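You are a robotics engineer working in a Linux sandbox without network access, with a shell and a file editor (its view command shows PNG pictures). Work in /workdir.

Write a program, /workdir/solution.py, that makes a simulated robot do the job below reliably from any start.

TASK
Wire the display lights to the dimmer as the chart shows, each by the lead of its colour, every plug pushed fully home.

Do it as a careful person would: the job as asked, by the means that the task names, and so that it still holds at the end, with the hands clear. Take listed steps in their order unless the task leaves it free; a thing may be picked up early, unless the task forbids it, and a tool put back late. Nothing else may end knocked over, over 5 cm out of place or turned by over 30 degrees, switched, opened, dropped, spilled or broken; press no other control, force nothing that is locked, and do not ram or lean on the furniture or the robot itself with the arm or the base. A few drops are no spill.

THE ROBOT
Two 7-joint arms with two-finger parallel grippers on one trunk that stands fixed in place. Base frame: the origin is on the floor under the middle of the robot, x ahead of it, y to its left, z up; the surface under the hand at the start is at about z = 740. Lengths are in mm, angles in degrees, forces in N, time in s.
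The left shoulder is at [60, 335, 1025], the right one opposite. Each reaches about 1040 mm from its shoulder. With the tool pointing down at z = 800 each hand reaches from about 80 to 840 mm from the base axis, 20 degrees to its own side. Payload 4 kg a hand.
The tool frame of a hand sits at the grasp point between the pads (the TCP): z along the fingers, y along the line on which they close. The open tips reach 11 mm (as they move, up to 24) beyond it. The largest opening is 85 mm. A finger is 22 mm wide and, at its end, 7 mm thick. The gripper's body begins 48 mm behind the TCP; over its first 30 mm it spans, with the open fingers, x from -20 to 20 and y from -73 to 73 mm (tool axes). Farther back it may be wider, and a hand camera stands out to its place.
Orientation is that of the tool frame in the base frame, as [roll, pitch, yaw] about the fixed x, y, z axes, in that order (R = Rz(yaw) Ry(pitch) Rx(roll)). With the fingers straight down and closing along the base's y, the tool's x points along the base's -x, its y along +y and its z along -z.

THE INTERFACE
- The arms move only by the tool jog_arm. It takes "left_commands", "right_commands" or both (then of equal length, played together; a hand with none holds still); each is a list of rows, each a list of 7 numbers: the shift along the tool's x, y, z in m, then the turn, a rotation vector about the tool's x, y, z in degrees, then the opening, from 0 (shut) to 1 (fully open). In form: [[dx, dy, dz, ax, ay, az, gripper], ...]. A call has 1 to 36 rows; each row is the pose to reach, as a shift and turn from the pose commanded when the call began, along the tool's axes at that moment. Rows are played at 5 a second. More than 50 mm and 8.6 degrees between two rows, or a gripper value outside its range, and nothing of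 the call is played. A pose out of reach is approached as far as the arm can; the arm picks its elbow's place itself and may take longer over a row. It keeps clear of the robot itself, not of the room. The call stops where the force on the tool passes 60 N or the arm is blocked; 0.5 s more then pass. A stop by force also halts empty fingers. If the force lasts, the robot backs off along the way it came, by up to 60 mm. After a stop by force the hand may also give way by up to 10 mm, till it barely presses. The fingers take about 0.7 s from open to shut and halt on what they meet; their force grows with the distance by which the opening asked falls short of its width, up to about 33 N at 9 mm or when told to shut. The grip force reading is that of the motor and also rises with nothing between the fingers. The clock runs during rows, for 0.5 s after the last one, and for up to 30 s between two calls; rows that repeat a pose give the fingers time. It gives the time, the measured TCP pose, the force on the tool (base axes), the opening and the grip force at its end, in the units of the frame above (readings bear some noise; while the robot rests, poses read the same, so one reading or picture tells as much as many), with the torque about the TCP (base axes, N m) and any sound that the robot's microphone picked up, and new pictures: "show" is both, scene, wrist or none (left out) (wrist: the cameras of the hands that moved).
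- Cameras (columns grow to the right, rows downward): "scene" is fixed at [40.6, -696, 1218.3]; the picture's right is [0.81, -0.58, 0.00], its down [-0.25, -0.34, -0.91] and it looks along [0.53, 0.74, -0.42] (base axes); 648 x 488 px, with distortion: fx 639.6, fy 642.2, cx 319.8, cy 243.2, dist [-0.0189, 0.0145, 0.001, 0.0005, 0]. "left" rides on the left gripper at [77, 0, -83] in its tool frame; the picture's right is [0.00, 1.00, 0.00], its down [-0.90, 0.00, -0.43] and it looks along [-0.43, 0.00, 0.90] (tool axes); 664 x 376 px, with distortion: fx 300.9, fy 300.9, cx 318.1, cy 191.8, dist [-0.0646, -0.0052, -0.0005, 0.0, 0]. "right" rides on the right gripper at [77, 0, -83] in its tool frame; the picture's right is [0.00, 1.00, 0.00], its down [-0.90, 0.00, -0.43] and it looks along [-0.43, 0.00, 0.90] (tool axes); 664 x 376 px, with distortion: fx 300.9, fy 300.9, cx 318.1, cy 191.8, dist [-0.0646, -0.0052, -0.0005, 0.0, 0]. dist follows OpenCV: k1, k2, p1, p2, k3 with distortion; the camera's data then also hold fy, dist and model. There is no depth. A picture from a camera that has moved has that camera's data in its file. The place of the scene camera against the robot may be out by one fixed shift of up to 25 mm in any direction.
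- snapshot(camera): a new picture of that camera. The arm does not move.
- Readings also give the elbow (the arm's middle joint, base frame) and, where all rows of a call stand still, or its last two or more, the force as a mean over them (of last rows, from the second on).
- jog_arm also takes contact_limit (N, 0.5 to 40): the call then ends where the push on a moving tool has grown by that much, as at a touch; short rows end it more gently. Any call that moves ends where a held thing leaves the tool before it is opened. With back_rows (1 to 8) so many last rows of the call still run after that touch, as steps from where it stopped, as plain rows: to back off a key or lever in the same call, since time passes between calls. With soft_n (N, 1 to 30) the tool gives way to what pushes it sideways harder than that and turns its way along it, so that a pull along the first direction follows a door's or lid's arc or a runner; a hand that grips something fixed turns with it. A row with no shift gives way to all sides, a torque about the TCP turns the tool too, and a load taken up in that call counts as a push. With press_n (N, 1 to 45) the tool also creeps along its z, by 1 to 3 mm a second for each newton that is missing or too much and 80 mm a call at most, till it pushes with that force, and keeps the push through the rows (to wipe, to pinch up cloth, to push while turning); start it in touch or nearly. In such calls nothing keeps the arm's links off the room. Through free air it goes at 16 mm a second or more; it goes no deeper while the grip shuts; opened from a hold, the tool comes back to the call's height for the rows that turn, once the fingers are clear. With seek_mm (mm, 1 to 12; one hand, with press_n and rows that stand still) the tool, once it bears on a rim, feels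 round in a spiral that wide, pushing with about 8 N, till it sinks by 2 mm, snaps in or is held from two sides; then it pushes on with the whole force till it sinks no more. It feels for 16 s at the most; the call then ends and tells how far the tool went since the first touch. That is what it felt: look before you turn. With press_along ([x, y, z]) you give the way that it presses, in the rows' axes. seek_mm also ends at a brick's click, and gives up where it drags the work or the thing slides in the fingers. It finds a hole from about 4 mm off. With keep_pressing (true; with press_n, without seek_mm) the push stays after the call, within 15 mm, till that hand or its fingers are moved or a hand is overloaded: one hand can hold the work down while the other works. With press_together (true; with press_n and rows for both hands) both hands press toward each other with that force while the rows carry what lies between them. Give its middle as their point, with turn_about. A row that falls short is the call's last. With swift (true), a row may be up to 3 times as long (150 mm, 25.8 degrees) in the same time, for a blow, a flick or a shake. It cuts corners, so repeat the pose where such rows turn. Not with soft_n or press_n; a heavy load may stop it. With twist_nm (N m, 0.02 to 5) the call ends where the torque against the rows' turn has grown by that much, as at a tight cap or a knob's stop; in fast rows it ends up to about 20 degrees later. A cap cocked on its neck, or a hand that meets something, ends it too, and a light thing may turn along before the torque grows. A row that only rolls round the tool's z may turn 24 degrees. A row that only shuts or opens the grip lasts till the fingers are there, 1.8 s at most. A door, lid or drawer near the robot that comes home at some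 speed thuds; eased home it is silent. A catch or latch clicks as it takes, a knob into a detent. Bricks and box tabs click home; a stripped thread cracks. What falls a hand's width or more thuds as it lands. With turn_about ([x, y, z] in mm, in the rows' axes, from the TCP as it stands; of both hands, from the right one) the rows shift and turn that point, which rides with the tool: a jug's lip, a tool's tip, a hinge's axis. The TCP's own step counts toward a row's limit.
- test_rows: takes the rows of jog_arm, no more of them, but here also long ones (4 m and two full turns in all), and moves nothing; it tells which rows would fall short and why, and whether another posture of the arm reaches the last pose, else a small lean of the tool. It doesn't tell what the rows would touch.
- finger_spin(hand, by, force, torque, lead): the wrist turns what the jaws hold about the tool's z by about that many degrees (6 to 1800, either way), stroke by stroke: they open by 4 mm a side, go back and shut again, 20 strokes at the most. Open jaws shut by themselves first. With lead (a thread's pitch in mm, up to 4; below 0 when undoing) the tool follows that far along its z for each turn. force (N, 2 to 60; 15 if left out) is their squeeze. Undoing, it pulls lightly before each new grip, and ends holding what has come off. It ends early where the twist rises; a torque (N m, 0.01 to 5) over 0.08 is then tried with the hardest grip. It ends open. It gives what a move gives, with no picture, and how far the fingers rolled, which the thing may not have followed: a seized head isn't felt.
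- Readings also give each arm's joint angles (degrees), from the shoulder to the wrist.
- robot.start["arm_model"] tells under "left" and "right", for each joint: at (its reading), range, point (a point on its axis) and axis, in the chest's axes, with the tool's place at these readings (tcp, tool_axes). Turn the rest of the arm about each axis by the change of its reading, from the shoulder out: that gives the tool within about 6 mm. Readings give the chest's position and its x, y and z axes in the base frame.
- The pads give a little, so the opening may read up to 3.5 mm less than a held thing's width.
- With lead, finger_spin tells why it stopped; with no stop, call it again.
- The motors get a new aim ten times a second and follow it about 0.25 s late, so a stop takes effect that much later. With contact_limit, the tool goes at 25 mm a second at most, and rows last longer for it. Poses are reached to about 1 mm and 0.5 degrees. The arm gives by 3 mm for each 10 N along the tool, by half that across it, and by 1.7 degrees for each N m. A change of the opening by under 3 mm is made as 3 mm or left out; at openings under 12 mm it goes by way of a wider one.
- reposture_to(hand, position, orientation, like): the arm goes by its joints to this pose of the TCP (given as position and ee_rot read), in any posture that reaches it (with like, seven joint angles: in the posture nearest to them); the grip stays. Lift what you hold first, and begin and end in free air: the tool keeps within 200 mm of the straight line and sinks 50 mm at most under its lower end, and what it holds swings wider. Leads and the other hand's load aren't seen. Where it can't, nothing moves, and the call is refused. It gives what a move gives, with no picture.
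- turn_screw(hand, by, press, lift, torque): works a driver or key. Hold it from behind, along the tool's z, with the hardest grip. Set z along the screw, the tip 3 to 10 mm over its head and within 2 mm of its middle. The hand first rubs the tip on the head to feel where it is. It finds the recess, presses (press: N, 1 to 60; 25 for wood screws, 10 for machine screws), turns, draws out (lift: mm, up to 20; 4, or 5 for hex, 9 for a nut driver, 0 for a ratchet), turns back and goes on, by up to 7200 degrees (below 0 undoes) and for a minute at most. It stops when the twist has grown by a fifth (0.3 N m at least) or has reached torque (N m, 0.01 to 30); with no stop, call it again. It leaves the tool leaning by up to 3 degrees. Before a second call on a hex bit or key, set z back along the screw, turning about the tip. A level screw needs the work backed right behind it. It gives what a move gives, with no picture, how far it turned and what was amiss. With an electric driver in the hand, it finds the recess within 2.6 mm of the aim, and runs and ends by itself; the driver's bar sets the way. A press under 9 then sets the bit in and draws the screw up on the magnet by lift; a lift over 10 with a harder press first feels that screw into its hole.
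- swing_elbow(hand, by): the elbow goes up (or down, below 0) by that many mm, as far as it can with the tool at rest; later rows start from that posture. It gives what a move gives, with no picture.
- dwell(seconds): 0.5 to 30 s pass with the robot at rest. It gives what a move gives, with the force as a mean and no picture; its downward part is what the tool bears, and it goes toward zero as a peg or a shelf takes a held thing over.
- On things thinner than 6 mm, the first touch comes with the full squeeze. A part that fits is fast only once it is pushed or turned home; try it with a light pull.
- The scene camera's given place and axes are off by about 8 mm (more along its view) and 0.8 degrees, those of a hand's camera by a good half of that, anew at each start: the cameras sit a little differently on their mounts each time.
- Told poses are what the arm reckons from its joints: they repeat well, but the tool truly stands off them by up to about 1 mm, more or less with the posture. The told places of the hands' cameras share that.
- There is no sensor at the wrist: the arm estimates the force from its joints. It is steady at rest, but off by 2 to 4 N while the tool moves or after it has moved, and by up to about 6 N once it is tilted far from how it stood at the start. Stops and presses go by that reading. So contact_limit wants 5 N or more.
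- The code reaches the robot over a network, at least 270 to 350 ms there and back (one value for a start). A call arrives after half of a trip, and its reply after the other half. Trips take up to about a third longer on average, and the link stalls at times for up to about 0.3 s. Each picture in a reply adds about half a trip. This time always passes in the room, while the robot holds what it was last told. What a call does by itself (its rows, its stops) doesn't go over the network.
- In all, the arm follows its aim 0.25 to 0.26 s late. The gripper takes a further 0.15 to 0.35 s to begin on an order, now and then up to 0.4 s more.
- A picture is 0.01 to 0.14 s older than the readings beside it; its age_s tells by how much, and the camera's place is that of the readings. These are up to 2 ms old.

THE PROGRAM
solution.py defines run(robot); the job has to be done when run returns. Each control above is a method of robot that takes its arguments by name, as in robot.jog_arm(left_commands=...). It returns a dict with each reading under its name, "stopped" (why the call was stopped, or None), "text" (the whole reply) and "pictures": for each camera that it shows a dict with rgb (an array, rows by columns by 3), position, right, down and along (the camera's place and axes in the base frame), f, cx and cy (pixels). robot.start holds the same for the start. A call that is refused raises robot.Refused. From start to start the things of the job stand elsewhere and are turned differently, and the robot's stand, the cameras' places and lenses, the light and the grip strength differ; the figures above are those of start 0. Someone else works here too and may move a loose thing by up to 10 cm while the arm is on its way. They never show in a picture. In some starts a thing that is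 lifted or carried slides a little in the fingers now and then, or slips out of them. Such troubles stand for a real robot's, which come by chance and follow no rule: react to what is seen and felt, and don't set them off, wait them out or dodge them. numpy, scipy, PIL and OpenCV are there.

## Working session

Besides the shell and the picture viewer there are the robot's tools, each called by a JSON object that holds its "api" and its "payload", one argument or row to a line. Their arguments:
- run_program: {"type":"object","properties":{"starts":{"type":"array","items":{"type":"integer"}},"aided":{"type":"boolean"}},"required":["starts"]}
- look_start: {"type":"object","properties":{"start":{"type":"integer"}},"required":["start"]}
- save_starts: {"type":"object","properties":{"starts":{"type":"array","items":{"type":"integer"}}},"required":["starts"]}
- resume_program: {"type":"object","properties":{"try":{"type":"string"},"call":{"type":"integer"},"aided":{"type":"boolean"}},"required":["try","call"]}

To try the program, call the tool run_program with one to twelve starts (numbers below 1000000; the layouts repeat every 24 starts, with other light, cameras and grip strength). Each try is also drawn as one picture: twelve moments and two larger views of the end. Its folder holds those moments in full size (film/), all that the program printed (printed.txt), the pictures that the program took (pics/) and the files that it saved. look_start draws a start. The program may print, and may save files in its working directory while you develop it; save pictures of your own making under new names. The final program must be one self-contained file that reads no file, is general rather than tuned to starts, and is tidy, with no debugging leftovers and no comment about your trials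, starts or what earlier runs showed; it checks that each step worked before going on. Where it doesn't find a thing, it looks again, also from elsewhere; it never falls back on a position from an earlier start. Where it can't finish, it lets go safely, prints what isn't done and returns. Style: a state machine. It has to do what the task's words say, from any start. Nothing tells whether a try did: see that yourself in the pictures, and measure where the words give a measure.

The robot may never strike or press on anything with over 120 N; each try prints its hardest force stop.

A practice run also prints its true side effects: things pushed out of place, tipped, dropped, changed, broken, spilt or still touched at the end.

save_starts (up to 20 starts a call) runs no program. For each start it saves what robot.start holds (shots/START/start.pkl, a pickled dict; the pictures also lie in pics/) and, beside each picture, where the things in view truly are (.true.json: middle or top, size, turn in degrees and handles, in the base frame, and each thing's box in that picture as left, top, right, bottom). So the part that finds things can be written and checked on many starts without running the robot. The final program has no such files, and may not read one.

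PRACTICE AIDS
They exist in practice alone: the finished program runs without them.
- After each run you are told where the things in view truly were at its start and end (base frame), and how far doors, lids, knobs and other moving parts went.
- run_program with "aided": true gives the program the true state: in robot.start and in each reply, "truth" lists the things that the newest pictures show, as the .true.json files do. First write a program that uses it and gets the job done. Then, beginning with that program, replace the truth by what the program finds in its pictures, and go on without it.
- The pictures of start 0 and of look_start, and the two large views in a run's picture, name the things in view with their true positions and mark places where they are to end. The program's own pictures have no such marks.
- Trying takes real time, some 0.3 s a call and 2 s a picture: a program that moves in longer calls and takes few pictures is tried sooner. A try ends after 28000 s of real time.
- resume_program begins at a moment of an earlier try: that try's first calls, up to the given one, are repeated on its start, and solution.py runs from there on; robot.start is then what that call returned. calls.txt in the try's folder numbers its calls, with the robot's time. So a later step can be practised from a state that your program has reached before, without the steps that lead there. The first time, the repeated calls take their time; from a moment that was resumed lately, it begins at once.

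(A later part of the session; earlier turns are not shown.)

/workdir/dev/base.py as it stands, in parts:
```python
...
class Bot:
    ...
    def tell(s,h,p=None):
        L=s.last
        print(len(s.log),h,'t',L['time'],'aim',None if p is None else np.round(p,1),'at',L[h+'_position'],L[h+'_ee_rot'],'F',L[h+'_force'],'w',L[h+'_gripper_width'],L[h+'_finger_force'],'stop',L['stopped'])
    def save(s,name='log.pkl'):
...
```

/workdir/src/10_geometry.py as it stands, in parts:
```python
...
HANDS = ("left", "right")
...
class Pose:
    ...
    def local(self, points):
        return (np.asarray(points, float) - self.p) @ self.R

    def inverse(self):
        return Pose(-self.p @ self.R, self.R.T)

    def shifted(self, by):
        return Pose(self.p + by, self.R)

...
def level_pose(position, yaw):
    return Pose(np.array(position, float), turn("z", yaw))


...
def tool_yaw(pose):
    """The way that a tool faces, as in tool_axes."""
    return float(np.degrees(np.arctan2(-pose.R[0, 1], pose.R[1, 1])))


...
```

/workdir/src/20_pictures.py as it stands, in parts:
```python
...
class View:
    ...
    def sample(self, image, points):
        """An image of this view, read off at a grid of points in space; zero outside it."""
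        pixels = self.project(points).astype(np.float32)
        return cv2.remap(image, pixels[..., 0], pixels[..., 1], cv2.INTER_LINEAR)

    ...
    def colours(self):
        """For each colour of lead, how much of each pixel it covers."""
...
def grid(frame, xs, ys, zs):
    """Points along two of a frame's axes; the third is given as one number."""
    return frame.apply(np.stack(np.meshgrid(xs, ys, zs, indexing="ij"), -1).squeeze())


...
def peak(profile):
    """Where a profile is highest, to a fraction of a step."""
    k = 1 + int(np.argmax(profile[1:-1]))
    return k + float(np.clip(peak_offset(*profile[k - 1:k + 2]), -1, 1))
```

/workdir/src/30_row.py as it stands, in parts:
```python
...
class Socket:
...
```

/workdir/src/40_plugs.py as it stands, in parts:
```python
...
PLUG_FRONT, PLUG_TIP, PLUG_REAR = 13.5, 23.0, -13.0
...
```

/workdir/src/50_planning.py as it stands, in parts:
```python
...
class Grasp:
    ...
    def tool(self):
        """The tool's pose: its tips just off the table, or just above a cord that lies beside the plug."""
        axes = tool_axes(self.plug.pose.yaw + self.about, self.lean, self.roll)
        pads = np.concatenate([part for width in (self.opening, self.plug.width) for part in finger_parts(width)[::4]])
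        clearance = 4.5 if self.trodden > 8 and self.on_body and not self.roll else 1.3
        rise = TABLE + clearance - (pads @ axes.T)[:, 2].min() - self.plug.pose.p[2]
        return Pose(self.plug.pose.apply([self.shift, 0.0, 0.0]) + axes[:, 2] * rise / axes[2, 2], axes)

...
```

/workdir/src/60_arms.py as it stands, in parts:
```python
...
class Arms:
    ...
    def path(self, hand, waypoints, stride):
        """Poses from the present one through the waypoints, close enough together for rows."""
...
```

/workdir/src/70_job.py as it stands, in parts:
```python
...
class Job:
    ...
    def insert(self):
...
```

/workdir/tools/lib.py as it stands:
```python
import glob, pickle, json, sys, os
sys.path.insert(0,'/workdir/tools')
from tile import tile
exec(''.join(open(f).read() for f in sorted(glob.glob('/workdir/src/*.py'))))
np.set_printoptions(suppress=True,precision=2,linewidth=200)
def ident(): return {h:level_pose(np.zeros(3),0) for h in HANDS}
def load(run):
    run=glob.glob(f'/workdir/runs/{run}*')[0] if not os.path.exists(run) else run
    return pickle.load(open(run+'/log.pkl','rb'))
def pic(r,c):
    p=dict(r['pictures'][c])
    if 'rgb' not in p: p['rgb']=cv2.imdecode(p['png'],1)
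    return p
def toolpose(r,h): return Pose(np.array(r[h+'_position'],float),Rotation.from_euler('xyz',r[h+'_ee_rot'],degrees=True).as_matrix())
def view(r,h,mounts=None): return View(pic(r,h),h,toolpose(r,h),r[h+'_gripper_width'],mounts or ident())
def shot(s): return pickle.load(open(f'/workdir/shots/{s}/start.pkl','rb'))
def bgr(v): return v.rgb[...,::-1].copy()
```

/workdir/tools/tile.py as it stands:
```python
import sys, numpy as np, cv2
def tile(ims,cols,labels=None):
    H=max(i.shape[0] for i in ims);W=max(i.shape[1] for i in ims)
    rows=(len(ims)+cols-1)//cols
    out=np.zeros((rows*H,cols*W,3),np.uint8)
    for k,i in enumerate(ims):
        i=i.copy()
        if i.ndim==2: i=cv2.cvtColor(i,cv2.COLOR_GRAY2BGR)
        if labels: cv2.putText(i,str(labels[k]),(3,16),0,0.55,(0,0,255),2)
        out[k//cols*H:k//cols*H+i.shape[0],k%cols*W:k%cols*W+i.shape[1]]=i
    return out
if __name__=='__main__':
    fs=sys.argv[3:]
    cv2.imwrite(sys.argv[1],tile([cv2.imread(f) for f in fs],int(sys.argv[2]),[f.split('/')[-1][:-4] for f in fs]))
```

```bash
cd /workdir && ls -la --time-style=full-iso solution.py runs/012_start*/ | cut -c24- ; grep -v STATE runs/012_start0/notes.txt | grep -v " plugs " | cut -c1-210 | head -120
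```

```text
t 53729 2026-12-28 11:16:18.061036239 +0000 solution.py



nt     4096 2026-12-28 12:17:28.164728735 +0000 .
nt     4096 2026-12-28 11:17:17.220596758 +0000 ..
nt      829 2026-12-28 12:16:47.436944951 +0000 cal2.pkl
nt     5416 1970-01-01 00:00:00.000000000 +0000 calls.txt
nt     4096 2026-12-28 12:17:28.040728731 +0000 film
nt  1396323 1970-01-01 00:00:00.000000000 +0000 film.png
nt 44669974 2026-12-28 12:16:47.432727247 +0000 log.pkl
nt    17422 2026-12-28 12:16:47.436735461 +0000 notes.txt
nt    12288 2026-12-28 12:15:48.429217958 +0000 pics
nt      235 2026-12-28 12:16:47.400727245 +0000 printed.txt
nt    53729 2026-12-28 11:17:16.767304499 +0000 solution.py



nt     4096 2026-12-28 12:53:31.532807805 +0000 .
nt     4096 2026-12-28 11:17:17.220596758 +0000 ..
nt      829 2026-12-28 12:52:06.268175859 +0000 cal2.pkl
nt     8313 1970-01-01 00:00:00.000000000 +0000 calls.txt
nt     4096 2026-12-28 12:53:31.268807795 +0000 film
nt  1315621 1970-01-01 00:00:00.000000000 +0000 film.png
nt 90776393 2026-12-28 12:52:06.256804688 +0000 log.pkl
nt    24161 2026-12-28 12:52:06.267853629 +0000 notes.txt
nt    20480 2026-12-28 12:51:44.035528214 +0000 pics
nt      241 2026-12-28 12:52:06.140804684 +0000 printed.txt
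nt    53729 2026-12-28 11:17:17.224623952 +0000 solution.py



nt     4096 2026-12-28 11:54:16.844677884 +0000 .
nt     4096 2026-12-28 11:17:17.220596758 +0000 ..
nt      829 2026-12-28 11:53:44.411480036 +0000 cal2.pkl
nt     2736 1970-01-01 00:00:00.000000000 +0000 calls.txt
nt     4096 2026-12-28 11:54:16.824677883 +0000 film
nt  1214747 1970-01-01 00:00:00.000000000 +0000 film.png
nt 18720217 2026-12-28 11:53:44.404676698 +0000 log.pkl
nt     5512 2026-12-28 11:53:44.411318516 +0000 notes.txt
nt     4096 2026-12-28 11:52:02.257373804 +0000 pics
nt      231 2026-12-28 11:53:44.397724836 +0000 printed.txt
nt    53729 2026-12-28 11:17:16.703381693 +0000 solution.py
18 row [558.8   0.  740. ] -0.03 [('f', 319.5, 4), ('r', 179.7, 6), ('r', 59.7, 8), ('f', 19.6, 6), ('f', -20.4, 6), ('r', -60.5, 8), ('r', -180.7, 6), ('f', -320.7, 4)]
19 move left red [348.6 -12.6 746. ] -75 shift -4.0 lean 0 roll 0 about 0 pinched 0 trodden 0 direct True -181
21 seen [([348.7, -13.7, 746.0], -75.6, 0.94)]
21 grip shift -4.0 pinched 0 trodden 0 direct True
24 gripped 11.9 short 0.5
30 pushed 1 gap -2.0 off [2.  0.5 0.5]  snap None
33 move left red [411.1  -6.1 746. ] 20 shift -4.0 lean 0 roll 0 about 0 pinched 0 trodden 0 direct True 60
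35 seen [([411.2, -6.8, 746.0], 16.5, 0.89)]
35 grip shift -4.0 pinched 0 trodden 0 direct True
38 gripped 11.9 short 0.7
44 pushed 1 gap -1.5 off [1.5 0.1 0.1]  snap None
47 move right blue [490.7  20.7 746. ] 108 shift -4.0 lean 0 roll 0 about 0 pinched 0 trodden 0 direct True 20
50 seen [([490.5, 22.2, 746.0], 107.0, 0.87)]
50 grip shift -4.0 pinched 0 trodden 0 direct True
53 gripped 15.8 short 0.2
59 pushed 1 gap -2.6 off [2.6 0.6 0.5]  snap None
62 move left yellow [492.1  89.3 746. ] -86 shift -4.0 lean 0 roll 0 about 0 pinched 0 trodden 0 direct True -20
64 seen [([492.2, 89.6, 746.0], -86.1, 0.94)]
64 grip shift -4.0 pinched 0 trodden 0 direct True
67 gripped 15.8 short -0.0
73 pushed 1 gap -0.9 off [0.9 0.  0.4]  snap None
76 move right yellow [447.7  73.3 746. ] 58 shift -4.0 lean 0 roll 0 about 0 pinched 0 trodden 3 direct True -321
78 seen [([447.3, 74.0, 746.0], 57.4, 0.84)]
78 grip shift -4.0 pinched 3 trodden 39 direct True
81 gripped 15.8 short 2.8
87 pushed 1 gap -1.5 off [1.5 0.4 1. ]  snap None
90 move left black [356.3 -78.6 746. ] 94 shift -4.0 lean 0 roll 0 about 0 pinched 0 trodden 175 direct True -60
92 seen [([332.8, -77.6, 746.0], 87.0, 0.7), ([361.3, -95.1, 746.0], 85.1, 0.62)]
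92 move left black [332.8 -77.6 746. ] 87 shift 18.0 lean 0 roll 0 about 0 pinched 0 trodden 99 direct False -60
93 seen [([333.8, -72.6, 746.0], 89.5, 0.76), ([356.5, -81.1, 746.0], 95.6, 0.74)]
93 move left black [333.8 -72.6 746. ] 90 shift 4.0 lean 0 roll 0 about 0 pinched 0 trodden 188 direct False -60
94 seen [([333.4, -72.7, 746.0], 90.4, 0.74)]
94 grip shift 4.0 pinched 0 trodden 182 direct False
96 give up the fingers met something stopped in row 7 (left hand): the force on the tool changed by as much as was asked; the commanded pose now lies on the row's line, as far along as the tool got
98 move left black [356.7 -78.4 746. ] 95 shift -4.0 lean 0 roll 0 about 0 pinched 0 trodden 191 direct True -60
100 seen [([334.4, -73.0, 746.0], 89.5, 0.7), ([356.4, -84.3, 746.0], 95.6, 0.69)]
100 move right black [334.4 -73.  746. ] 90 shift 18.0 lean 0 roll 0 about 0 pinched 0 trodden 77 direct False -60
102 seen []
102 give up the plug is not there None
104 move left black [356.6 -77.7 746. ] 94 shift -4.0 lean 0 roll 0 about 0 pinched 0 trodden 201 direct True -60
106 seen [([356.6, -82.7, 746.0], 93.9, 0.7), ([334.8, -72.7, 746.0], 90.4, 0.68)]
106 grip shift -4.0 pinched 0 trodden 242 direct True
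108 give up the fingers met something stopped in row 7 (left hand): the force on the tool changed by as much as was asked; the commanded pose now lies on the row's line, as far along as the tool got
110 move left blue [441.3  39.5 746. ] 68 shift 18.0 lean 0 roll 0 about 0 pinched 0 trodden 1 direct False 319
112 seen [([441.6, 38.7, 746.0], 53.9, 0.72)]
112 move left blue [441.6  38.7 746. ] 54 shift 18.0 lean 0 roll 0 about 0 pinched 18 trodden 125 direct False 319
113 seen [([440.1, 39.5, 746.0], 61.8, 0.74)]
113 grip shift 18.0 pinched 0 trodden 79 direct False
116 gripped 16.6 short 0.1
117 place [419.  80. 746.] 61
122 move left blue [420.7  84.8 746. ] 76 shift -4.0 lean 0 roll 0 about 0 pinched 0 trodden 0 direct True 319
124 seen [([420.3, 85.1, 746.0], 74.8, 0.93)]
124 grip shift -4.0 pinched 0 trodden 0 direct True
127 gripped 15.8 short -0.0
133 pushed 1 gap -0.9 off [0.9 0.1 0.1]  snap None
136 move left black [308.3 -70.1 746. ] 96 shift -4.0 lean 0 roll 0 about 0 pinched 0 trodden 277 direct True -60
138 seen [([311.2, -71.9, 746.0], 93.9, 0.81)]
138 grip shift -4.0 pinched 0 trodden 305 direct True
140 give up the fingers met something stopped in row 7 (left hand): the force on the tool changed by as much as was asked; the commanded pose now lies on the row's line, as far along as the tool got
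142 move right black [308.4 -69.8 746. ] 96 shift -4.0 lean 0 roll 0 about 0 pinched 0 trodden 271 direct True -60
144 seen []
144 give up the plug is not there None
146 move left black [308.8 -71.  746. ] 96 shift -36.0 lean 0 roll 0 about 0 pinched 0 trodden 37 direct False -60
148 seen [([311.3, -74.3, 746.0], 93.9, 0.83)]
148 move left black [311.3 -74.3 746. ] 94 shift 18.0 lean 0 roll 0 about 0 pinched 0 trodden 120 direct False -60
149 seen [([310.1, -72.1, 746.0], 91.3, 0.81)]
149 move left black [310.1 -72.1 746. ] 91 shift -36.0 lean 0 roll 0 about 0 pinched 0 trodden 27 direct False -60
150 seen [([311.7, -74.7, 746.0], 93.9, 0.82)]
150 move left black [311.7 -74.7 746. ] 94 shift -4.0 lean 0 roll 0 about 0 pinched 0 trodden 188 direct True -60
151 seen [([311.2, -73.9, 746.0], 93.9, 0.77)]
151 give up the plug's place is unsure None
153 move right black [308.2 -70.7 746. ] 96 shift 18.0 lean 0 roll 0 about 0 pinched 0 trodden 141 direct False -60
155 seen []
155 give up the plug is not there None
157 move left black [308.4 -70.1 746. ] 96 shift -28.0 lean 0 roll 0 about 180 pinched 0 trodden 97 direct False -60
159 seen [([311.1, -69.2, 746.0], 93.0, 0.89)]
159 grip shift -28.0 pinched 0 trodden 143 direct False
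161 give up the fingers met something stopped in row 7 (left hand): the force on the tool changed by as much as was asked; the commanded pose now lies on the row's line, as far along as the tool got
163 move right black [308.6 -70.8 746. ] 96 shift -18.0 lean 0 roll 0 about 180 pinched 0 trodden 192 direct False -60
165 seen [([310.4, -69.8, 746.0], 93.1, 0.82)]
165 grip shift -18.0 pinched 0 trodden 200 direct False
167 give up the fingers met something stopped in row 6 (right hand): the force on the tool changed by as much as was asked; the commanded pose now lies on the row's line, as far along as the tool got
169 move left black [310.5 -66.4 746. ] 88 shift -4.0 lean 0 roll 0 about 0 pinched 0 trodden 248 direct True -60
171 seen [([311.3, -73.7, 746.0], 93.9, 0.79)]
171 grip shift -4.0 pinched 0 trodden 324 direct True
173 give up the fingers met something stopped in row 6 (left hand): the force on the tool changed by as much as was asked; the commanded pose now lies on the row's line, as far along as the tool got
175 move right black [308.6 -71.1 746. ] 95 shift 4.0 lean 0 roll 0 about 0 pinched 0 trodden 267 direct False -60
177 seen [([311.8, -73.0, 746.0], 93.9, 0.8)]
177 grip shift 4.0 pinched 0 trodden 332 direct False
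179 give up the fingers met something stopped in row 6 (right hand): the force on the tool changed by as much as was asked; the commanded pose now lies on the row's line, as far along as the tool got
181 move left black [309.1 -70.5 746. ] 94 shift 18.0 lean 0 roll 0 about 180 pinched 0 trodden 125 direct False -60
183 seen [([315.2, -70.4, 746.0], 82.6, 0.88)]
183 move left black [315.2 -70.4 746. ] 83 shift -36.0 lean 0 roll 0 about 180 pinched 0 trodden 0 direct False -60
184 seen [([311.0, -71.0, 746.0], 93.9, 0.89)]
184 move left black [311. -71. 746.] 94 shift 18.0 lean 0 roll 0 about 180 pinched 0 trodden 177 direct False -60
185 seen [([311.5, -68.8, 746.0], 93.0, 0.86)]
185 grip shift 18.0 pinched 0 trodden 156 direct False
187 give up the fingers met something stopped in row 7 (left hand): the force on the tool changed by as much as was asked; the commanded pose now lies on the row's line, as far along as the tool got
189 move left black [316.9 -95.  746. ] -74 shift -4.0 lean 0 roll 0 about 0 pinched 0 trodden 93 direct True -60
191 seen [([310.6, -69.7, 746.0], 90.4, 0.81)]
191 move left black [310.6 -69.7 746. ] 90 shift -18.0 lean 0 roll 0 about 0 pinched 0 trodden 201 direct False -60
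193 seen [([314.2, -85.8, 746.0], -78.3, 0.77)]
193 move left black [314.2 -85.8 746. ] -78 shift 4.0 lean 0 roll 0 about 0 pinched 0 trodden 159 direct False -60
195 seen [([311.0, -71.2, 746.0], 91.3, 0.82)]
195 move left black [311.  -71.2 746. ] 91 shift -18.0 lean 0 roll 0 about 0 pinched 0 trodden 191 direct False -60
197 seen [([314.0, -84.7, 746.0], -81.8, 0.77)]
197 give up the plug's place is unsure None
199 move right black [317.4 -95.  746. ] -75 shift -4.0 lean 0 roll 0 about 0 pinched 0 trodden 96 direct True -60
201 seen [([310.4, -68.8, 746.0], 88.6, 0.8)]
201 move right black [310.4 -68.8 746. ] 89 shift -18.0 lean 0 roll 0 about 180 pinched 0 trodden 190 direct False -60
202 seen [([310.9, -73.5, 746.0], 117.4, 0.81)]
202 move right black [310.9 -73.5 746. ] 117 shift -12.0 lean 0 roll 0 about 180 pinched 0 trodden 236 direct False -60
203 seen [([308.7, -71.3, 746.0], 120.0, 0.82)]
203 move right black [308.7 -71.3 746. ] 120 shift -36.0 lean 0 roll 0 about 180 pinched 0 trodden 118 direct False -60
204 seen [([311.0, -73.2, 746.0], 115.6, 0.81)]
204 give up the plug's place is unsure None
206 move right black [317.3 -95.8 746. ] -74 shift -4.0 lean 0 roll 0 about 0 pinched 0 trodden 87 direct True -60
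208 seen [([308.3, -71.1, 746.0], 120.0, 0.78)]
208 move right black [308.3 -71.1 746. ] 120 shift -4.0 lean 0 roll 0 about 0 pinched 0 trodden 296 direct True -60
210 seen [([317.8, -70.8, 746.0], 101.8, 0.74), ([307.3, -71.8, 746.0], 99.1, 0.74)]
```

```bash
cd /workdir
cat >> tools/lib.py <<'E'
def rundir(run): return glob.glob(f'/workdir/runs/{run}')[0] if glob.glob(f'/workdir/runs/{run}') else glob.glob(f'/workdir/runs/{run}*')[0]
def load(run): return pickle.load(open(rundir(run)+'/log.pkl','rb'))
def cal(run):
    r,m,S=pickle.load(open(rundir(run)+'/cal2.pkl','rb'))
    return Pose(*r),{h:Pose(*v) for h,v in m.items()},[Socket(a,[],[k]) for k,a in S]
def notes(run): return [(int(l.split()[0]),l.split(' ',1)[1].strip()) for l in open(rundir(run)+'/notes.txt')]
def tplugs(r): return [(t['name'].split()[0],t['centre'],t['yaw']+90,t['tilt']) for t in r.get('truth',{}).get('things',[]) if 'plug' in t['name']] if isinstance(r.get('truth'),dict) else [(t['name'].split()[0],t['centre'],t['yaw']+90,t['tilt']) for t in r.get('truth') or [] if 'plug' in t['name']]
E
cat > tools/times.py <<'E'
from lib import *
for run in sys.argv[1:]:
    L=load(run); N=[(k,t.split()[1]) for k,t in notes(run) if t.startswith('STATE')]+[(len(L)-1,'end')]
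    T=Counter();C=Counter()
    for (a,s),(b,_) in zip(N,N[1:]): T[s]+=L[b]['time']-L[a]['time']; C[s]+=1
    print(run,round(L[-1]['time']),{s:(round(T[s]),C[s]) for s in T})
E
python tools/times.py 012_start8; cat > /tmp/a.py <<'E'
import sys; sys.path.insert(0,'/workdir/tools')
from lib import *
ims=[];lab=[]
L=load('012_start0')
for k in (92,113,138,159):
    for h in L[k]['pictures']: ims.append(bgr(view(L[k],h))); lab.append(k); print(k,[t for t in tplugs(L[k]) if t[0]=='black'])
L=load('012_start21')
ks=[k for k,r in enumerate(L) if len(r['pictures'])==2]
for h in HANDS: ims.append(bgr(view(L[ks[-3]],h))); lab.append(ks[-3])
cv2.imwrite('view/a.png',tile(ims,2,lab))
E
python /tmp/a.py; grep -v STATE runs/012_start21/notes.txt | grep -v " plugs " | cut -c1-150 | head -84 | tail -n 80
```

```text
012_start8 452 {'take_posture': (25, 1), 'locate_row': (2, 1), 'measure_sockets': (36, 1), 'read_chart': (0, 1), 'survey': (31, 10), 'choose': (0, 9), 'approach': (83, 9), 'grip': (53, 9), 'lift': (38, 9), 'carry': (66, 8), 'insert': (70, 8), 'release': (41, 9), 'lay_down': (5, 1), 'inspect': (0, 1), 'finish': (4, 1)}
92 [('black', [334.0, -72.0, 746.0], 88.0, 90), ('black', [357.0, -80.0, 746.0], 94.0, 90)]
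113 [('black', [336.0, -72.0, 746.0], 88.0, 90), ('black', [357.0, -80.0, 746.0], 95.0, 90)]
138 [('black', [307.0, -72.0, 746.0], 102.0, 90), ('black', [321.0, -70.0, 746.0], 111.0, 90)]
159 [('black', [307.0, -72.0, 746.0], 102.0, 90), ('black', [321.0, -68.0, 746.0], 110.0, 90)]
24 gripped 16.0 short -0.2
30 pushed 1 gap -0.9 off [0.9 0.3 0.3]  snap None
33 move left blue [562.2 -61.2 746. ] 55 shift -4.0 lean 0 roll 0 about 0 pinched 0 trodden 0 direct True 220
35 seen [([561.7, -61.9, 746.0], 53.0, 0.91)]
35 grip shift -4.0 pinched 0 trodden 0 direct True
38 gripped 16.0 short -0.3
44 pushed 1 gap -0.4 off [ 0.4 -0.4  0.6]  snap None
47 move right black [ 539.  -270.7  746. ] 58 shift -4.0 lean 0 roll 0 about 0 pinched 0 trodden 0 direct True -160
49 seen [([539.8, -274.6, 746.0], 53.0, 0.95)]
49 grip shift -4.0 pinched 0 trodden 0 direct True
52 gripped 12.0 short -0.3
58 pushed 1 gap -0.9 off [ 0.9  0.1 -0.1]  snap None
61 move left black [ 490.2 -124.8  746. ] 66 shift -4.0 lean 0 roll 0 about 0 pinched 0 trodden 0 direct True 80
63 seen [([489.8, -127.1, 746.0], 65.2, 0.93)]
63 grip shift -4.0 pinched 0 trodden 0 direct True
66 gripped 12.0 short -0.8
72 pushed 1 gap -0.5 off [ 0.5 -0.6  0.6]  snap None
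75 move left red [466.6  26.1 746. ] -117 shift -4.0 lean 10 roll 0 about 0 pinched 0 trodden 0 direct True -40
78 seen [([465.8, 28.8, 746.0], -121.8, 0.89)]
78 grip shift -4.0 pinched 0 trodden 0 direct True
81 gripped 12.0 short 0.3
87 pushed 1 gap 0.1 off [-0.1 -0.6  0.6]  snap None
90 move left yellow [632.1  13.4 746. ] -124 shift -4.0 lean 0 roll 0 about 0 pinched 0 trodden 0 direct False -421
93 seen [([633.2, 14.3, 746.0], -122.6, 0.91)]
93 grip shift -4.0 pinched 0 trodden 0 direct False
96 gripped 16.0 short -0.0
97 place [ 509. -120.  746.] -33
102 move right yellow [ 519.  -142.3  746. ] -67 shift -4.0 lean 0 roll 0 about 0 pinched 0 trodden 0 direct True -421
104 seen [([517.2, -141.9, 746.0], -64.4, 0.91)]
104 grip shift -4.0 pinched 0 trodden 0 direct True
107 gripped 16.0 short 0.1
113 pushed 1 gap 6.7 off [-6.7 -0.4  1.2]   None
118 pushed 2 gap 3.6 off [-3.6  0.2  5.9]    None
123 pushed 3 gap 4.4 off [-4.4  0.   4.9]    None
125 place [ 609. -420.  746.] 0
130 move right yellow [ 610.9 -419.7  746. ] -26 shift -4.0 lean 0 roll 0 about 0 pinched 0 trodden 0 direct True -421
132 seen [([609.9, -419.9, 746.0], -26.1, 0.92)]
132 grip shift -4.0 pinched 0 trodden 0 direct True
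135 gripped 16.0 short -0.2
141 pushed 1 gap -1.0 off [1.  0.3 0.6]  snap None
144 move left red [533.5  14.  746. ] -132 shift -4.0 lean 0 roll 0 about 0 pinched 0 trodden 0 direct False -280
147 seen [([532.5, 12.6, 746.0], -133.0, 0.92)]
147 grip shift -4.0 pinched 0 trodden 0 direct False
150 gripped 12.0 short 0.6
151 place [469. -80. 746.] -43
156 move left red [543.3 -21.  746. ] -64 shift -36.0 lean 0 roll 0 about 0 pinched 0 trodden 6 direct False -280
158 seen [([542.3, -22.0, 746.0], -67.0, 0.78)]
158 move left red [542.3 -22.  746. ] -67 shift -18.0 lean 0 roll 0 about 0 pinched 0 trodden 18 direct False -280
159 seen [([542.3, -21.5, 746.0], -67.0, 0.79)]
159 grip shift -18.0 pinched 0 trodden 51 direct False
162 gripped 12.4 short 0.7
163 place [569.  20. 746.] -67
168 move right red [578.6  19.7 746. ] -49 shift -4.0 lean 0 roll 0 about 0 pinched 0 trodden 0 direct True -280
170 seen [([577.7, 21.8, 746.0], -45.2, 0.89)]
170 grip shift -4.0 pinched 0 trodden 0 direct True
173 gripped 12.0 short -0.7
179 pushed 1 gap 0.1 off [-0.1  0.2  0. ]  snap None
185 move left yellow [685.  -33.8 746. ] 24 shift -28.0 lean 10 roll 0 about 0 pinched 0 trodden 128 direct False -120
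187 seen []
187 give up the plug is not there None
189 move right yellow [685.2 -35.  746. ] 23 shift -36.0 lean 10 roll 0 about 0 pinched 0 trodden 120 direct False -120
191 seen []
191 give up the plug is not there None
193 move left yellow [684.8 -34.3 746. ] 23 shift -36.0 lean 10 roll 0 about 0 pinched 0 trodden 121 direct False -120
195 seen []
195 give up the plug is not there None
197 move right yellow [684.3 -34.  746. ] 24 shift -36.0 lean 10 roll 0 about 0 pinched 1 trodden 119 direct False -120
199 give up the arm did not get there None
201 move left yellow [685.6 -35.  746. ] 23 shift -36.0 lean 10 roll 0 about 0 pinched 0 trodden 119 direct False -120
203 seen []
203 give up the plug is not there None
205 move right yellow [684.1 -34.8 746. ] 23 shift -36.0 lean 10 roll 0 about 0 pinched 0 trodden 115 direct False -120
207 seen []
207 give up the plug is not there None
209 move left yellow [684.5 -34.2 746. ] 23 shift -36.0 lean 10 roll 0 about 0 pinched 0 trodden 119 direct False -120
211 seen []
211 give up the plug is not there None
213 move right yellow [684.5 -33.9 746. ] 24 shift -36.0 lean 10 roll 0 about 0 pinched 1 trodden 120 direct False -120
215 seen []
215 give up the plug is not there None
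```

View /workdir/view/a.png

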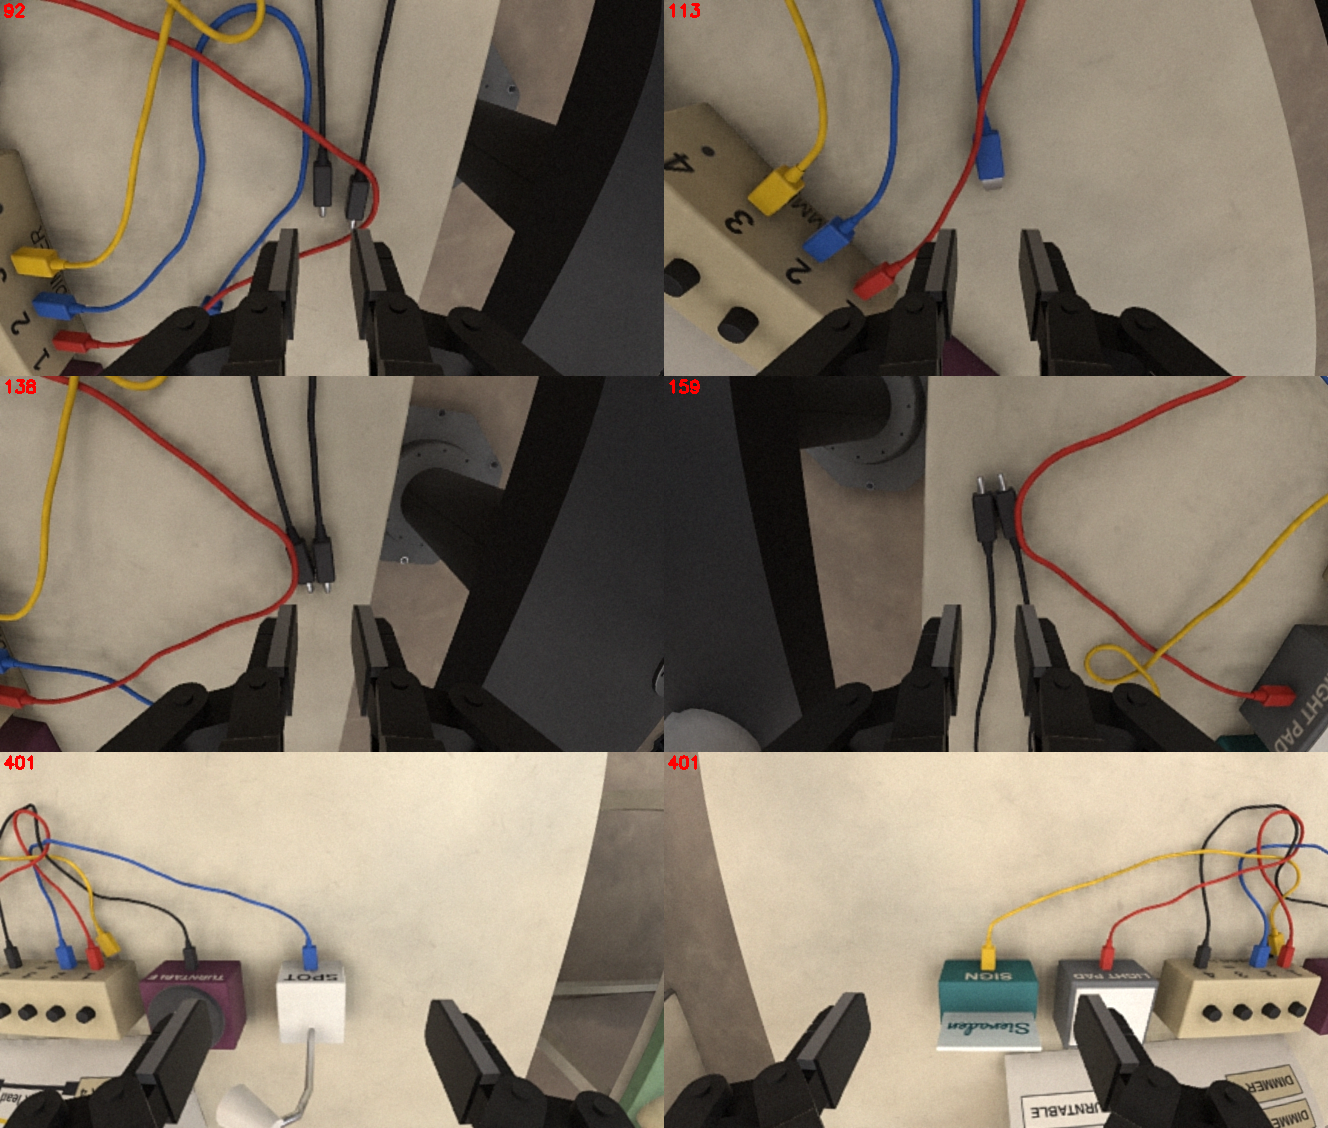

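```bash
cd /workdir && cat > /tmp/a.py <<'E'
import sys; sys.path.insert(0,'/workdir/tools')
from lib import *
L=load('012_start21'); ims=[];lab=[]
for k in list(range(100,127))+[132,137]:
    r=L[k]; T=toolpose(r,'right'); kw=r['_call'][1]
    y=[(t[1],t[2],t[3],T.local(t[1]).round(1).tolist()) for t in tplugs(r) if t[0]=='yellow' and np.linalg.norm(T.p-t[1])<120] if r['pictures'] else ''
    print(k,round(r['time'],1),T.p,r['right_ee_rot'],r['right_force'],r['right_gripper_width'],y,(r['stopped'] or '')[:30], r['text'].split('\n')[-1][:230] if 'seek_mm' in kw else '')
    if 'right' in r['pictures'] and k>102: ims.append(bgr(view(r,'right'))[:,160:500]); lab.append(k)
cv2.imwrite('view/a.png',tile(ims,4,lab))
E
python /tmp/a.py
```

```text
100 333.8 [ 330.8 -441.3 1030. ] [179.9, -0.2, -179.6] [0.8, 1.8, 0.0] 85.2   
101 336.0 [ 330.8 -441.3 1029.9] [179.9, -0.2, -179.6] [0.8, 1.8, -0.1] 85.2   
102 338.8 [ 589.7 -276.3 1001. ] [-180.0, -4.5, 179.9] [-1.2, -0.1, 1.1] 85.2 []  
103 343.2 [ 589.4 -276.2 1001.1] [-180.0, -4.5, 179.9] [0.7, 0.0, -0.1] 85.2   
104 348.2 [ 516.9 -138.7  835.7] [-179.8, 0.1, 112.9] [-0.5, -0.4, -0.2] 26.0 [([518.0, -142.0, 749.0], -65.0, 75, [-3.3, 0.0, 86.7])]  
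105 349.9 [ 515.3 -138.9  787.9] [-179.9, -0.2, 115.4] [-0.4, -0.4, -0.5] 26.0   
106 352.2 [ 515.3 -137.7  765.7] [-179.9, 0.3, 115.9] [-0.5, 0.0, -0.3] 26.0   
107 354.4 [ 515.4 -137.8  766. ] [-179.9, 0.3, 115.9] [-0.6, -0.2, 0.0] 16.0   
108 358.8 [ 511.9 -131.   844.5] [180.0, 0.3, 115.9] [-0.2, -0.8, -0.9] 16.0   
109 371.9 [ 595.2 -420.5  843.8] [-180.0, 0.1, 179.9] [-2.2, 1.1, -1.2] 16.0 [([600.0, -420.0, 827.0], 0.0, 75, [-4.8, 0.5, 16.8])]  
110 374.0 [ 645.8 -420.5  801.6] [179.9, 0.0, 179.9] [-1.0, 0.6, -1.0] 16.0   
111 375.6 [ 674.1 -420.7  789.3] [179.9, 0.0, 179.9] [-0.8, 0.7, -0.7] 16.0   
112 376.8 [ 675.2 -420.3  789.2] [179.9, 0.0, 179.9] [-1.4, 0.2, -0.8] 16.0   
113 380.8 [ 684.4 -421.1  790.9] [-179.7, -3.6, -179.8] [-31.1, 4.3, 9.1] 16.0   
114 382.4 [ 683.7 -421.2  790.2] [-179.8, -1.9, -179.9] [-26.2, 0.9, 8.5] 16.0   
115 383.7 [ 682.4 -421.2  788.9] [179.9, 1.2, -179.9] [-7.5, 0.9, 1.3] 16.0   
116 384.9 [ 678.2 -420.8  790.1] [-179.9, 0.8, -180.0] [0.7, 0.3, -1.2] 16.0   
117 386.8 [ 682.6 -419.7  788.7] [179.7, -0.1, -180.0] [-1.0, -0.2, 0.3] 16.0  stopped in row 5 (right hand): 
118 404.3 [ 687.5 -420.5  795.6] [179.5, -7.3, -179.2] [-4.4, -6.6, 5.2] 16.0   chest axes: [[1.0, 0.0, 0.0002], [0.0, 1.0, 0.0001], [-0.0002, -0.0001, 1.0]]
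119 405.9 [ 675.3 -412.1  793. ] [178.7, -7.3, -178.3] [0.6, 0.2, 0.5] 16.0   
120 407.4 [ 673.7 -421.1  789.3] [-180.0, 0.0, 179.8] [-0.7, 0.0, 0.5] 16.0   
121 408.6 [ 675.3 -420.3  789. ] [-180.0, -0.1, 179.8] [-0.7, 0.0, -0.3] 16.0   
122 410.7 [ 683.1 -421.   790.6] [-180.0, -0.1, -179.7] [-0.4, 0.5, 0.5] 16.0  stopped in row 6 (right hand): 
123 428.1 [ 686.7 -420.7  794.6] [179.4, -5.5, -178.7] [-8.7, 3.4, -1.6] 16.0   chest axes: [[1.0, 0.0, 0.0002], [0.0, 1.0, -0.0001], [-0.0002, 0.0001, 1.0]]
124 429.7 [ 677.7 -423.2  796.2] [179.7, -4.7, -179.0] [-0.3, -0.1, 0.3] 16.0   
125 431.5 [ 595.4 -420.9  845.2] [179.7, -0.1, -179.8] [-1.0, 0.5, -1.0] 16.0   
126 433.2 [ 605.1 -419.9  845.1] [-179.8, 0.2, -179.9] [-1.5, -0.4, -0.2] 16.0   
132 453.6 [ 607.2 -418.5  835.6] [180.0, -0.1, 153.9] [-0.5, -0.1, -0.2] 26.4 [([611.0, -420.0, 746.0], -26.0, 89, [-4.2, 0.3, 89.6])]  
137 465.7 [ 595.  -420.1  844.4] [180.0, 0.0, 179.9] [-1.7, 0.5, -0.5] 16.0 [([599.0, -420.0, 825.0], 0.0, 90, [-4.0, 0.1, 19.4])]  
```

View /workdir/view/a.png

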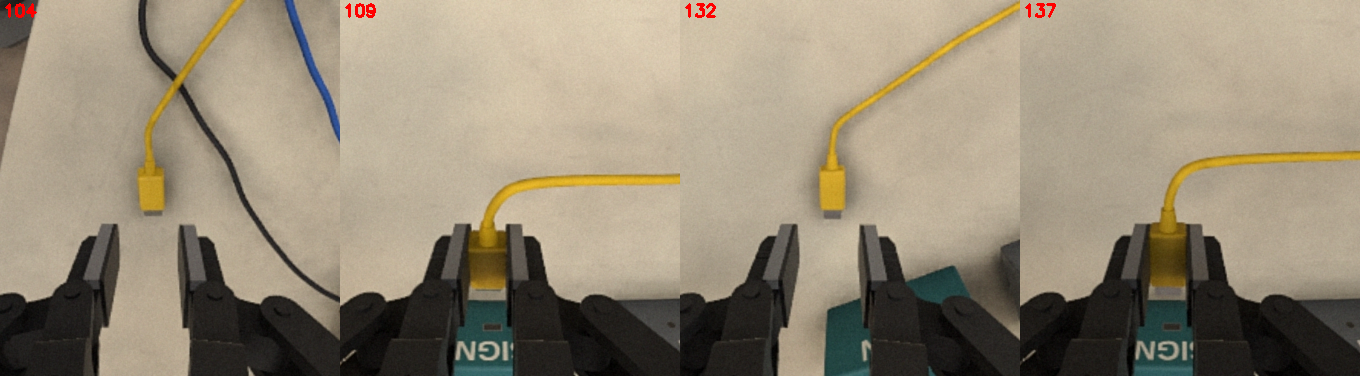

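```bash
cd /workdir && cat >> src/40_plugs.py <<'E'
def edge_offsets(view, colour, width, pose):
    """How far ahead of their expected places a held plug shows its rear and its front edge, between the fingers."""
    image = -np.log(view.grey + 0.1) if colour == "black" else view.colours[colour]
    offsets, across = np.arange(-12.0, 12.1, 0.25), np.linspace(-1, 1, 13) * (width / 2 - 0.7)
    found = []
    for x, z, sign in ((PLUG_REAR, -6.0, 1), (PLUG_FRONT, 6.0, -1)):
        strip = view.sample(image, grid(pose, x + offsets, across, z))
        rise = sign * ndimage.gaussian_filter1d(strip[:, np.abs(across) > 3.3].mean(1), 3.0, order=1)
        found.append(float(offsets[0] + 0.25 * peak(rise * np.exp(-0.5 * (offsets / 12) ** 2))))
    return found


E
cat > /tmp/a.py <<'E'
import sys; sys.path.insert(0,'/workdir/tools')
from lib import *
for run in ['012_start0','012_start8','012_start21']:
    L=load(run); row,m,S=cal(run); N=notes(run)
    for i,(k,t) in enumerate(N):
        if t=='STATE insert' and N[i-1][1]=='STATE carry':
            mv=[x for _,x in N[:i] if x.startswith('move')][-1].split(); h,c=mv[1],mv[2]; lean=float(mv[mv.index('lean')+1])
            kg=[a for a,x in N[:i] if x.startswith('gripped')][-1]
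            v=view(L[k],h,m); G=toolpose(L[kg],h); w=16 if c in('blue','yellow') else 12
            d=G.R[:,2]; ax=G.p+d*(746-G.p[2])/d[2]; P=level_pose(ax,tool_yaw(G)); P=P.shifted(P.R[:,0]*4); P=v.tool@G.inverse()@P
            tr=min([x for x in tplugs(L[k]) if x[0]==c],key=lambda x:np.linalg.norm(P.p-x[1]))
            kp=[a for a,x in N[i:] if x.startswith('pushed')][0]
            print(run[4:],k,h[0],c,lean,np.round(edge_offsets(v,c,w,P),1),'true',P.local(tr[1]).round(1),tr[3],'F',L[kp][h+'_force'],L[kp][h+'_finger_force'],L[kp].get('heard'))
E
python /tmp/a.py
```

```text
start0 26 l red 0.0 [-1.  -2.5] true [-0.3 -0.6 -0.1] 90 F [-19.7, 10.6, 5.5] 33.2 snap
start0 40 l red 0.0 [-0.6 -2.3] true [-0.  -0.   0.4] 90 F [-21.1, 5.9, 6.6] 32.9 snap
start0 55 r blue 0.0 [-1.2 -2.8] true [-1.3  0.1 -0. ] 90 F [-19.6, -6.2, 8.2] 32.0 snap
start0 69 l yellow 0.0 [-0.1 -1.3] true [ 0.6 -0.4  0.1] 90 F [-22.4, 6.5, 8.1] 32.9 snap
start0 83 r yellow 0.0 [ 0.2 -1.8] true [-0.1 -0.  -0.6] 90 F [-25.4, -0.2, 11.3] 32.8 snap
start0 129 l blue 0.0 [-0.1 -1.3] true [ 0.  -0.3 -0.3] 90 F [-25.8, 1.8, 8.7] 32.6 snap
start0 244 l black 0.0 [ 0.8 -0.5] true [ 1.1 -0.2 -0.3] 90 F [-25.0, 9.3, 6.6] 33.2 snap
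start0 270 r black 0.0 [ 0.5 -1.7] true [ 0.7 -0.4 -0.5] 90 F [-23.1, -11.5, 8.3] 32.9 snap
start8 26 l red 0.0 [ 0.9 -1. ] true [ 2.5  0.8 -1.3] 92 F [-24.9, 10.1, 8.4] 41.4 snap
start8 40 l red 0.0 [ 0.3 -1.3] true [0.2 0.2 0.3] 90 F [-24.9, 3.5, 8.1] 40.5 snap
start8 54 l blue 0.0 [ 1.4 -0.1] true [1.2 1.3 0.5] 90 F [-24.1, 3.4, 8.3] 41.3 snap
start8 68 r yellow 0.0 [ 0.5 -0.5] true [ 1.4 -0.   0.1] 92 F [-24.7, -1.6, 7.3] 40.4 snap
start8 93 l yellow 0.0 [2.4 0.9] true [ 1.8  0.2 -0.4] 90 F [-27.7, 6.1, 8.5] 40.9 snap
start8 108 r black 10.0 [5.  2.7] true [5.4 0.1 0.4] 90 F [-28.2, -12.4, 7.8] 40.8 snap
start8 122 l blue 0.0 [ 0.8 -0.5] true [-0.1  0.2  0.7] 90 F [-27.0, -0.5, 6.1] 40.8 snap
start8 136 l black 0.0 [ 0.8 -1.1] true [0.9 0.8 0.1] 89 F [-21.9, 6.9, 7.9] 40.8 snap
start21 26 r blue 0.0 [ 0.5 -0.7] true [ 0.7 -0.5  0.3] 90 F [-29.0, -5.1, 7.7] 38.3 snap
start21 40 l blue 0.0 [ 1.3 -0.6] true [0.6 0.2 0.1] 90 F [-29.7, 3.0, 9.3] 37.5 snap
start21 54 r black 0.0 [ 0.5 -1.3] true [ 0.9  0.1 -0. ] 90 F [-30.6, -5.4, 7.1] 37.9 snap
start21 68 l black 0.0 [ 1.  -0.8] true [ 1.4  0.3 -0.1] 90 F [-30.6, 7.3, 6.5] 37.3 snap
start21 83 l red 10.0 [ 1.7 -0.7] true [1.  0.1 0.1] 90 F [-30.1, 9.0, 7.1] 37.4 snap
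start21 109 r yellow 0.0 [4.7 0.5] true [0.8 0.5 3.2] 75 F [-31.1, 4.3, 9.1] 37.6 None
start21 137 r yellow 0.0 [-0.1 -1.4] true [-0.   0.1  0.1] 90 F [-31.0, 1.0, 8.2] 38.0 snap
start21 175 r red 0.0 [1.9 0.2] true [ 1.8 -0.4 -0.2] 91 F [-32.6, -3.0, 9.4] 38.0 snap
```

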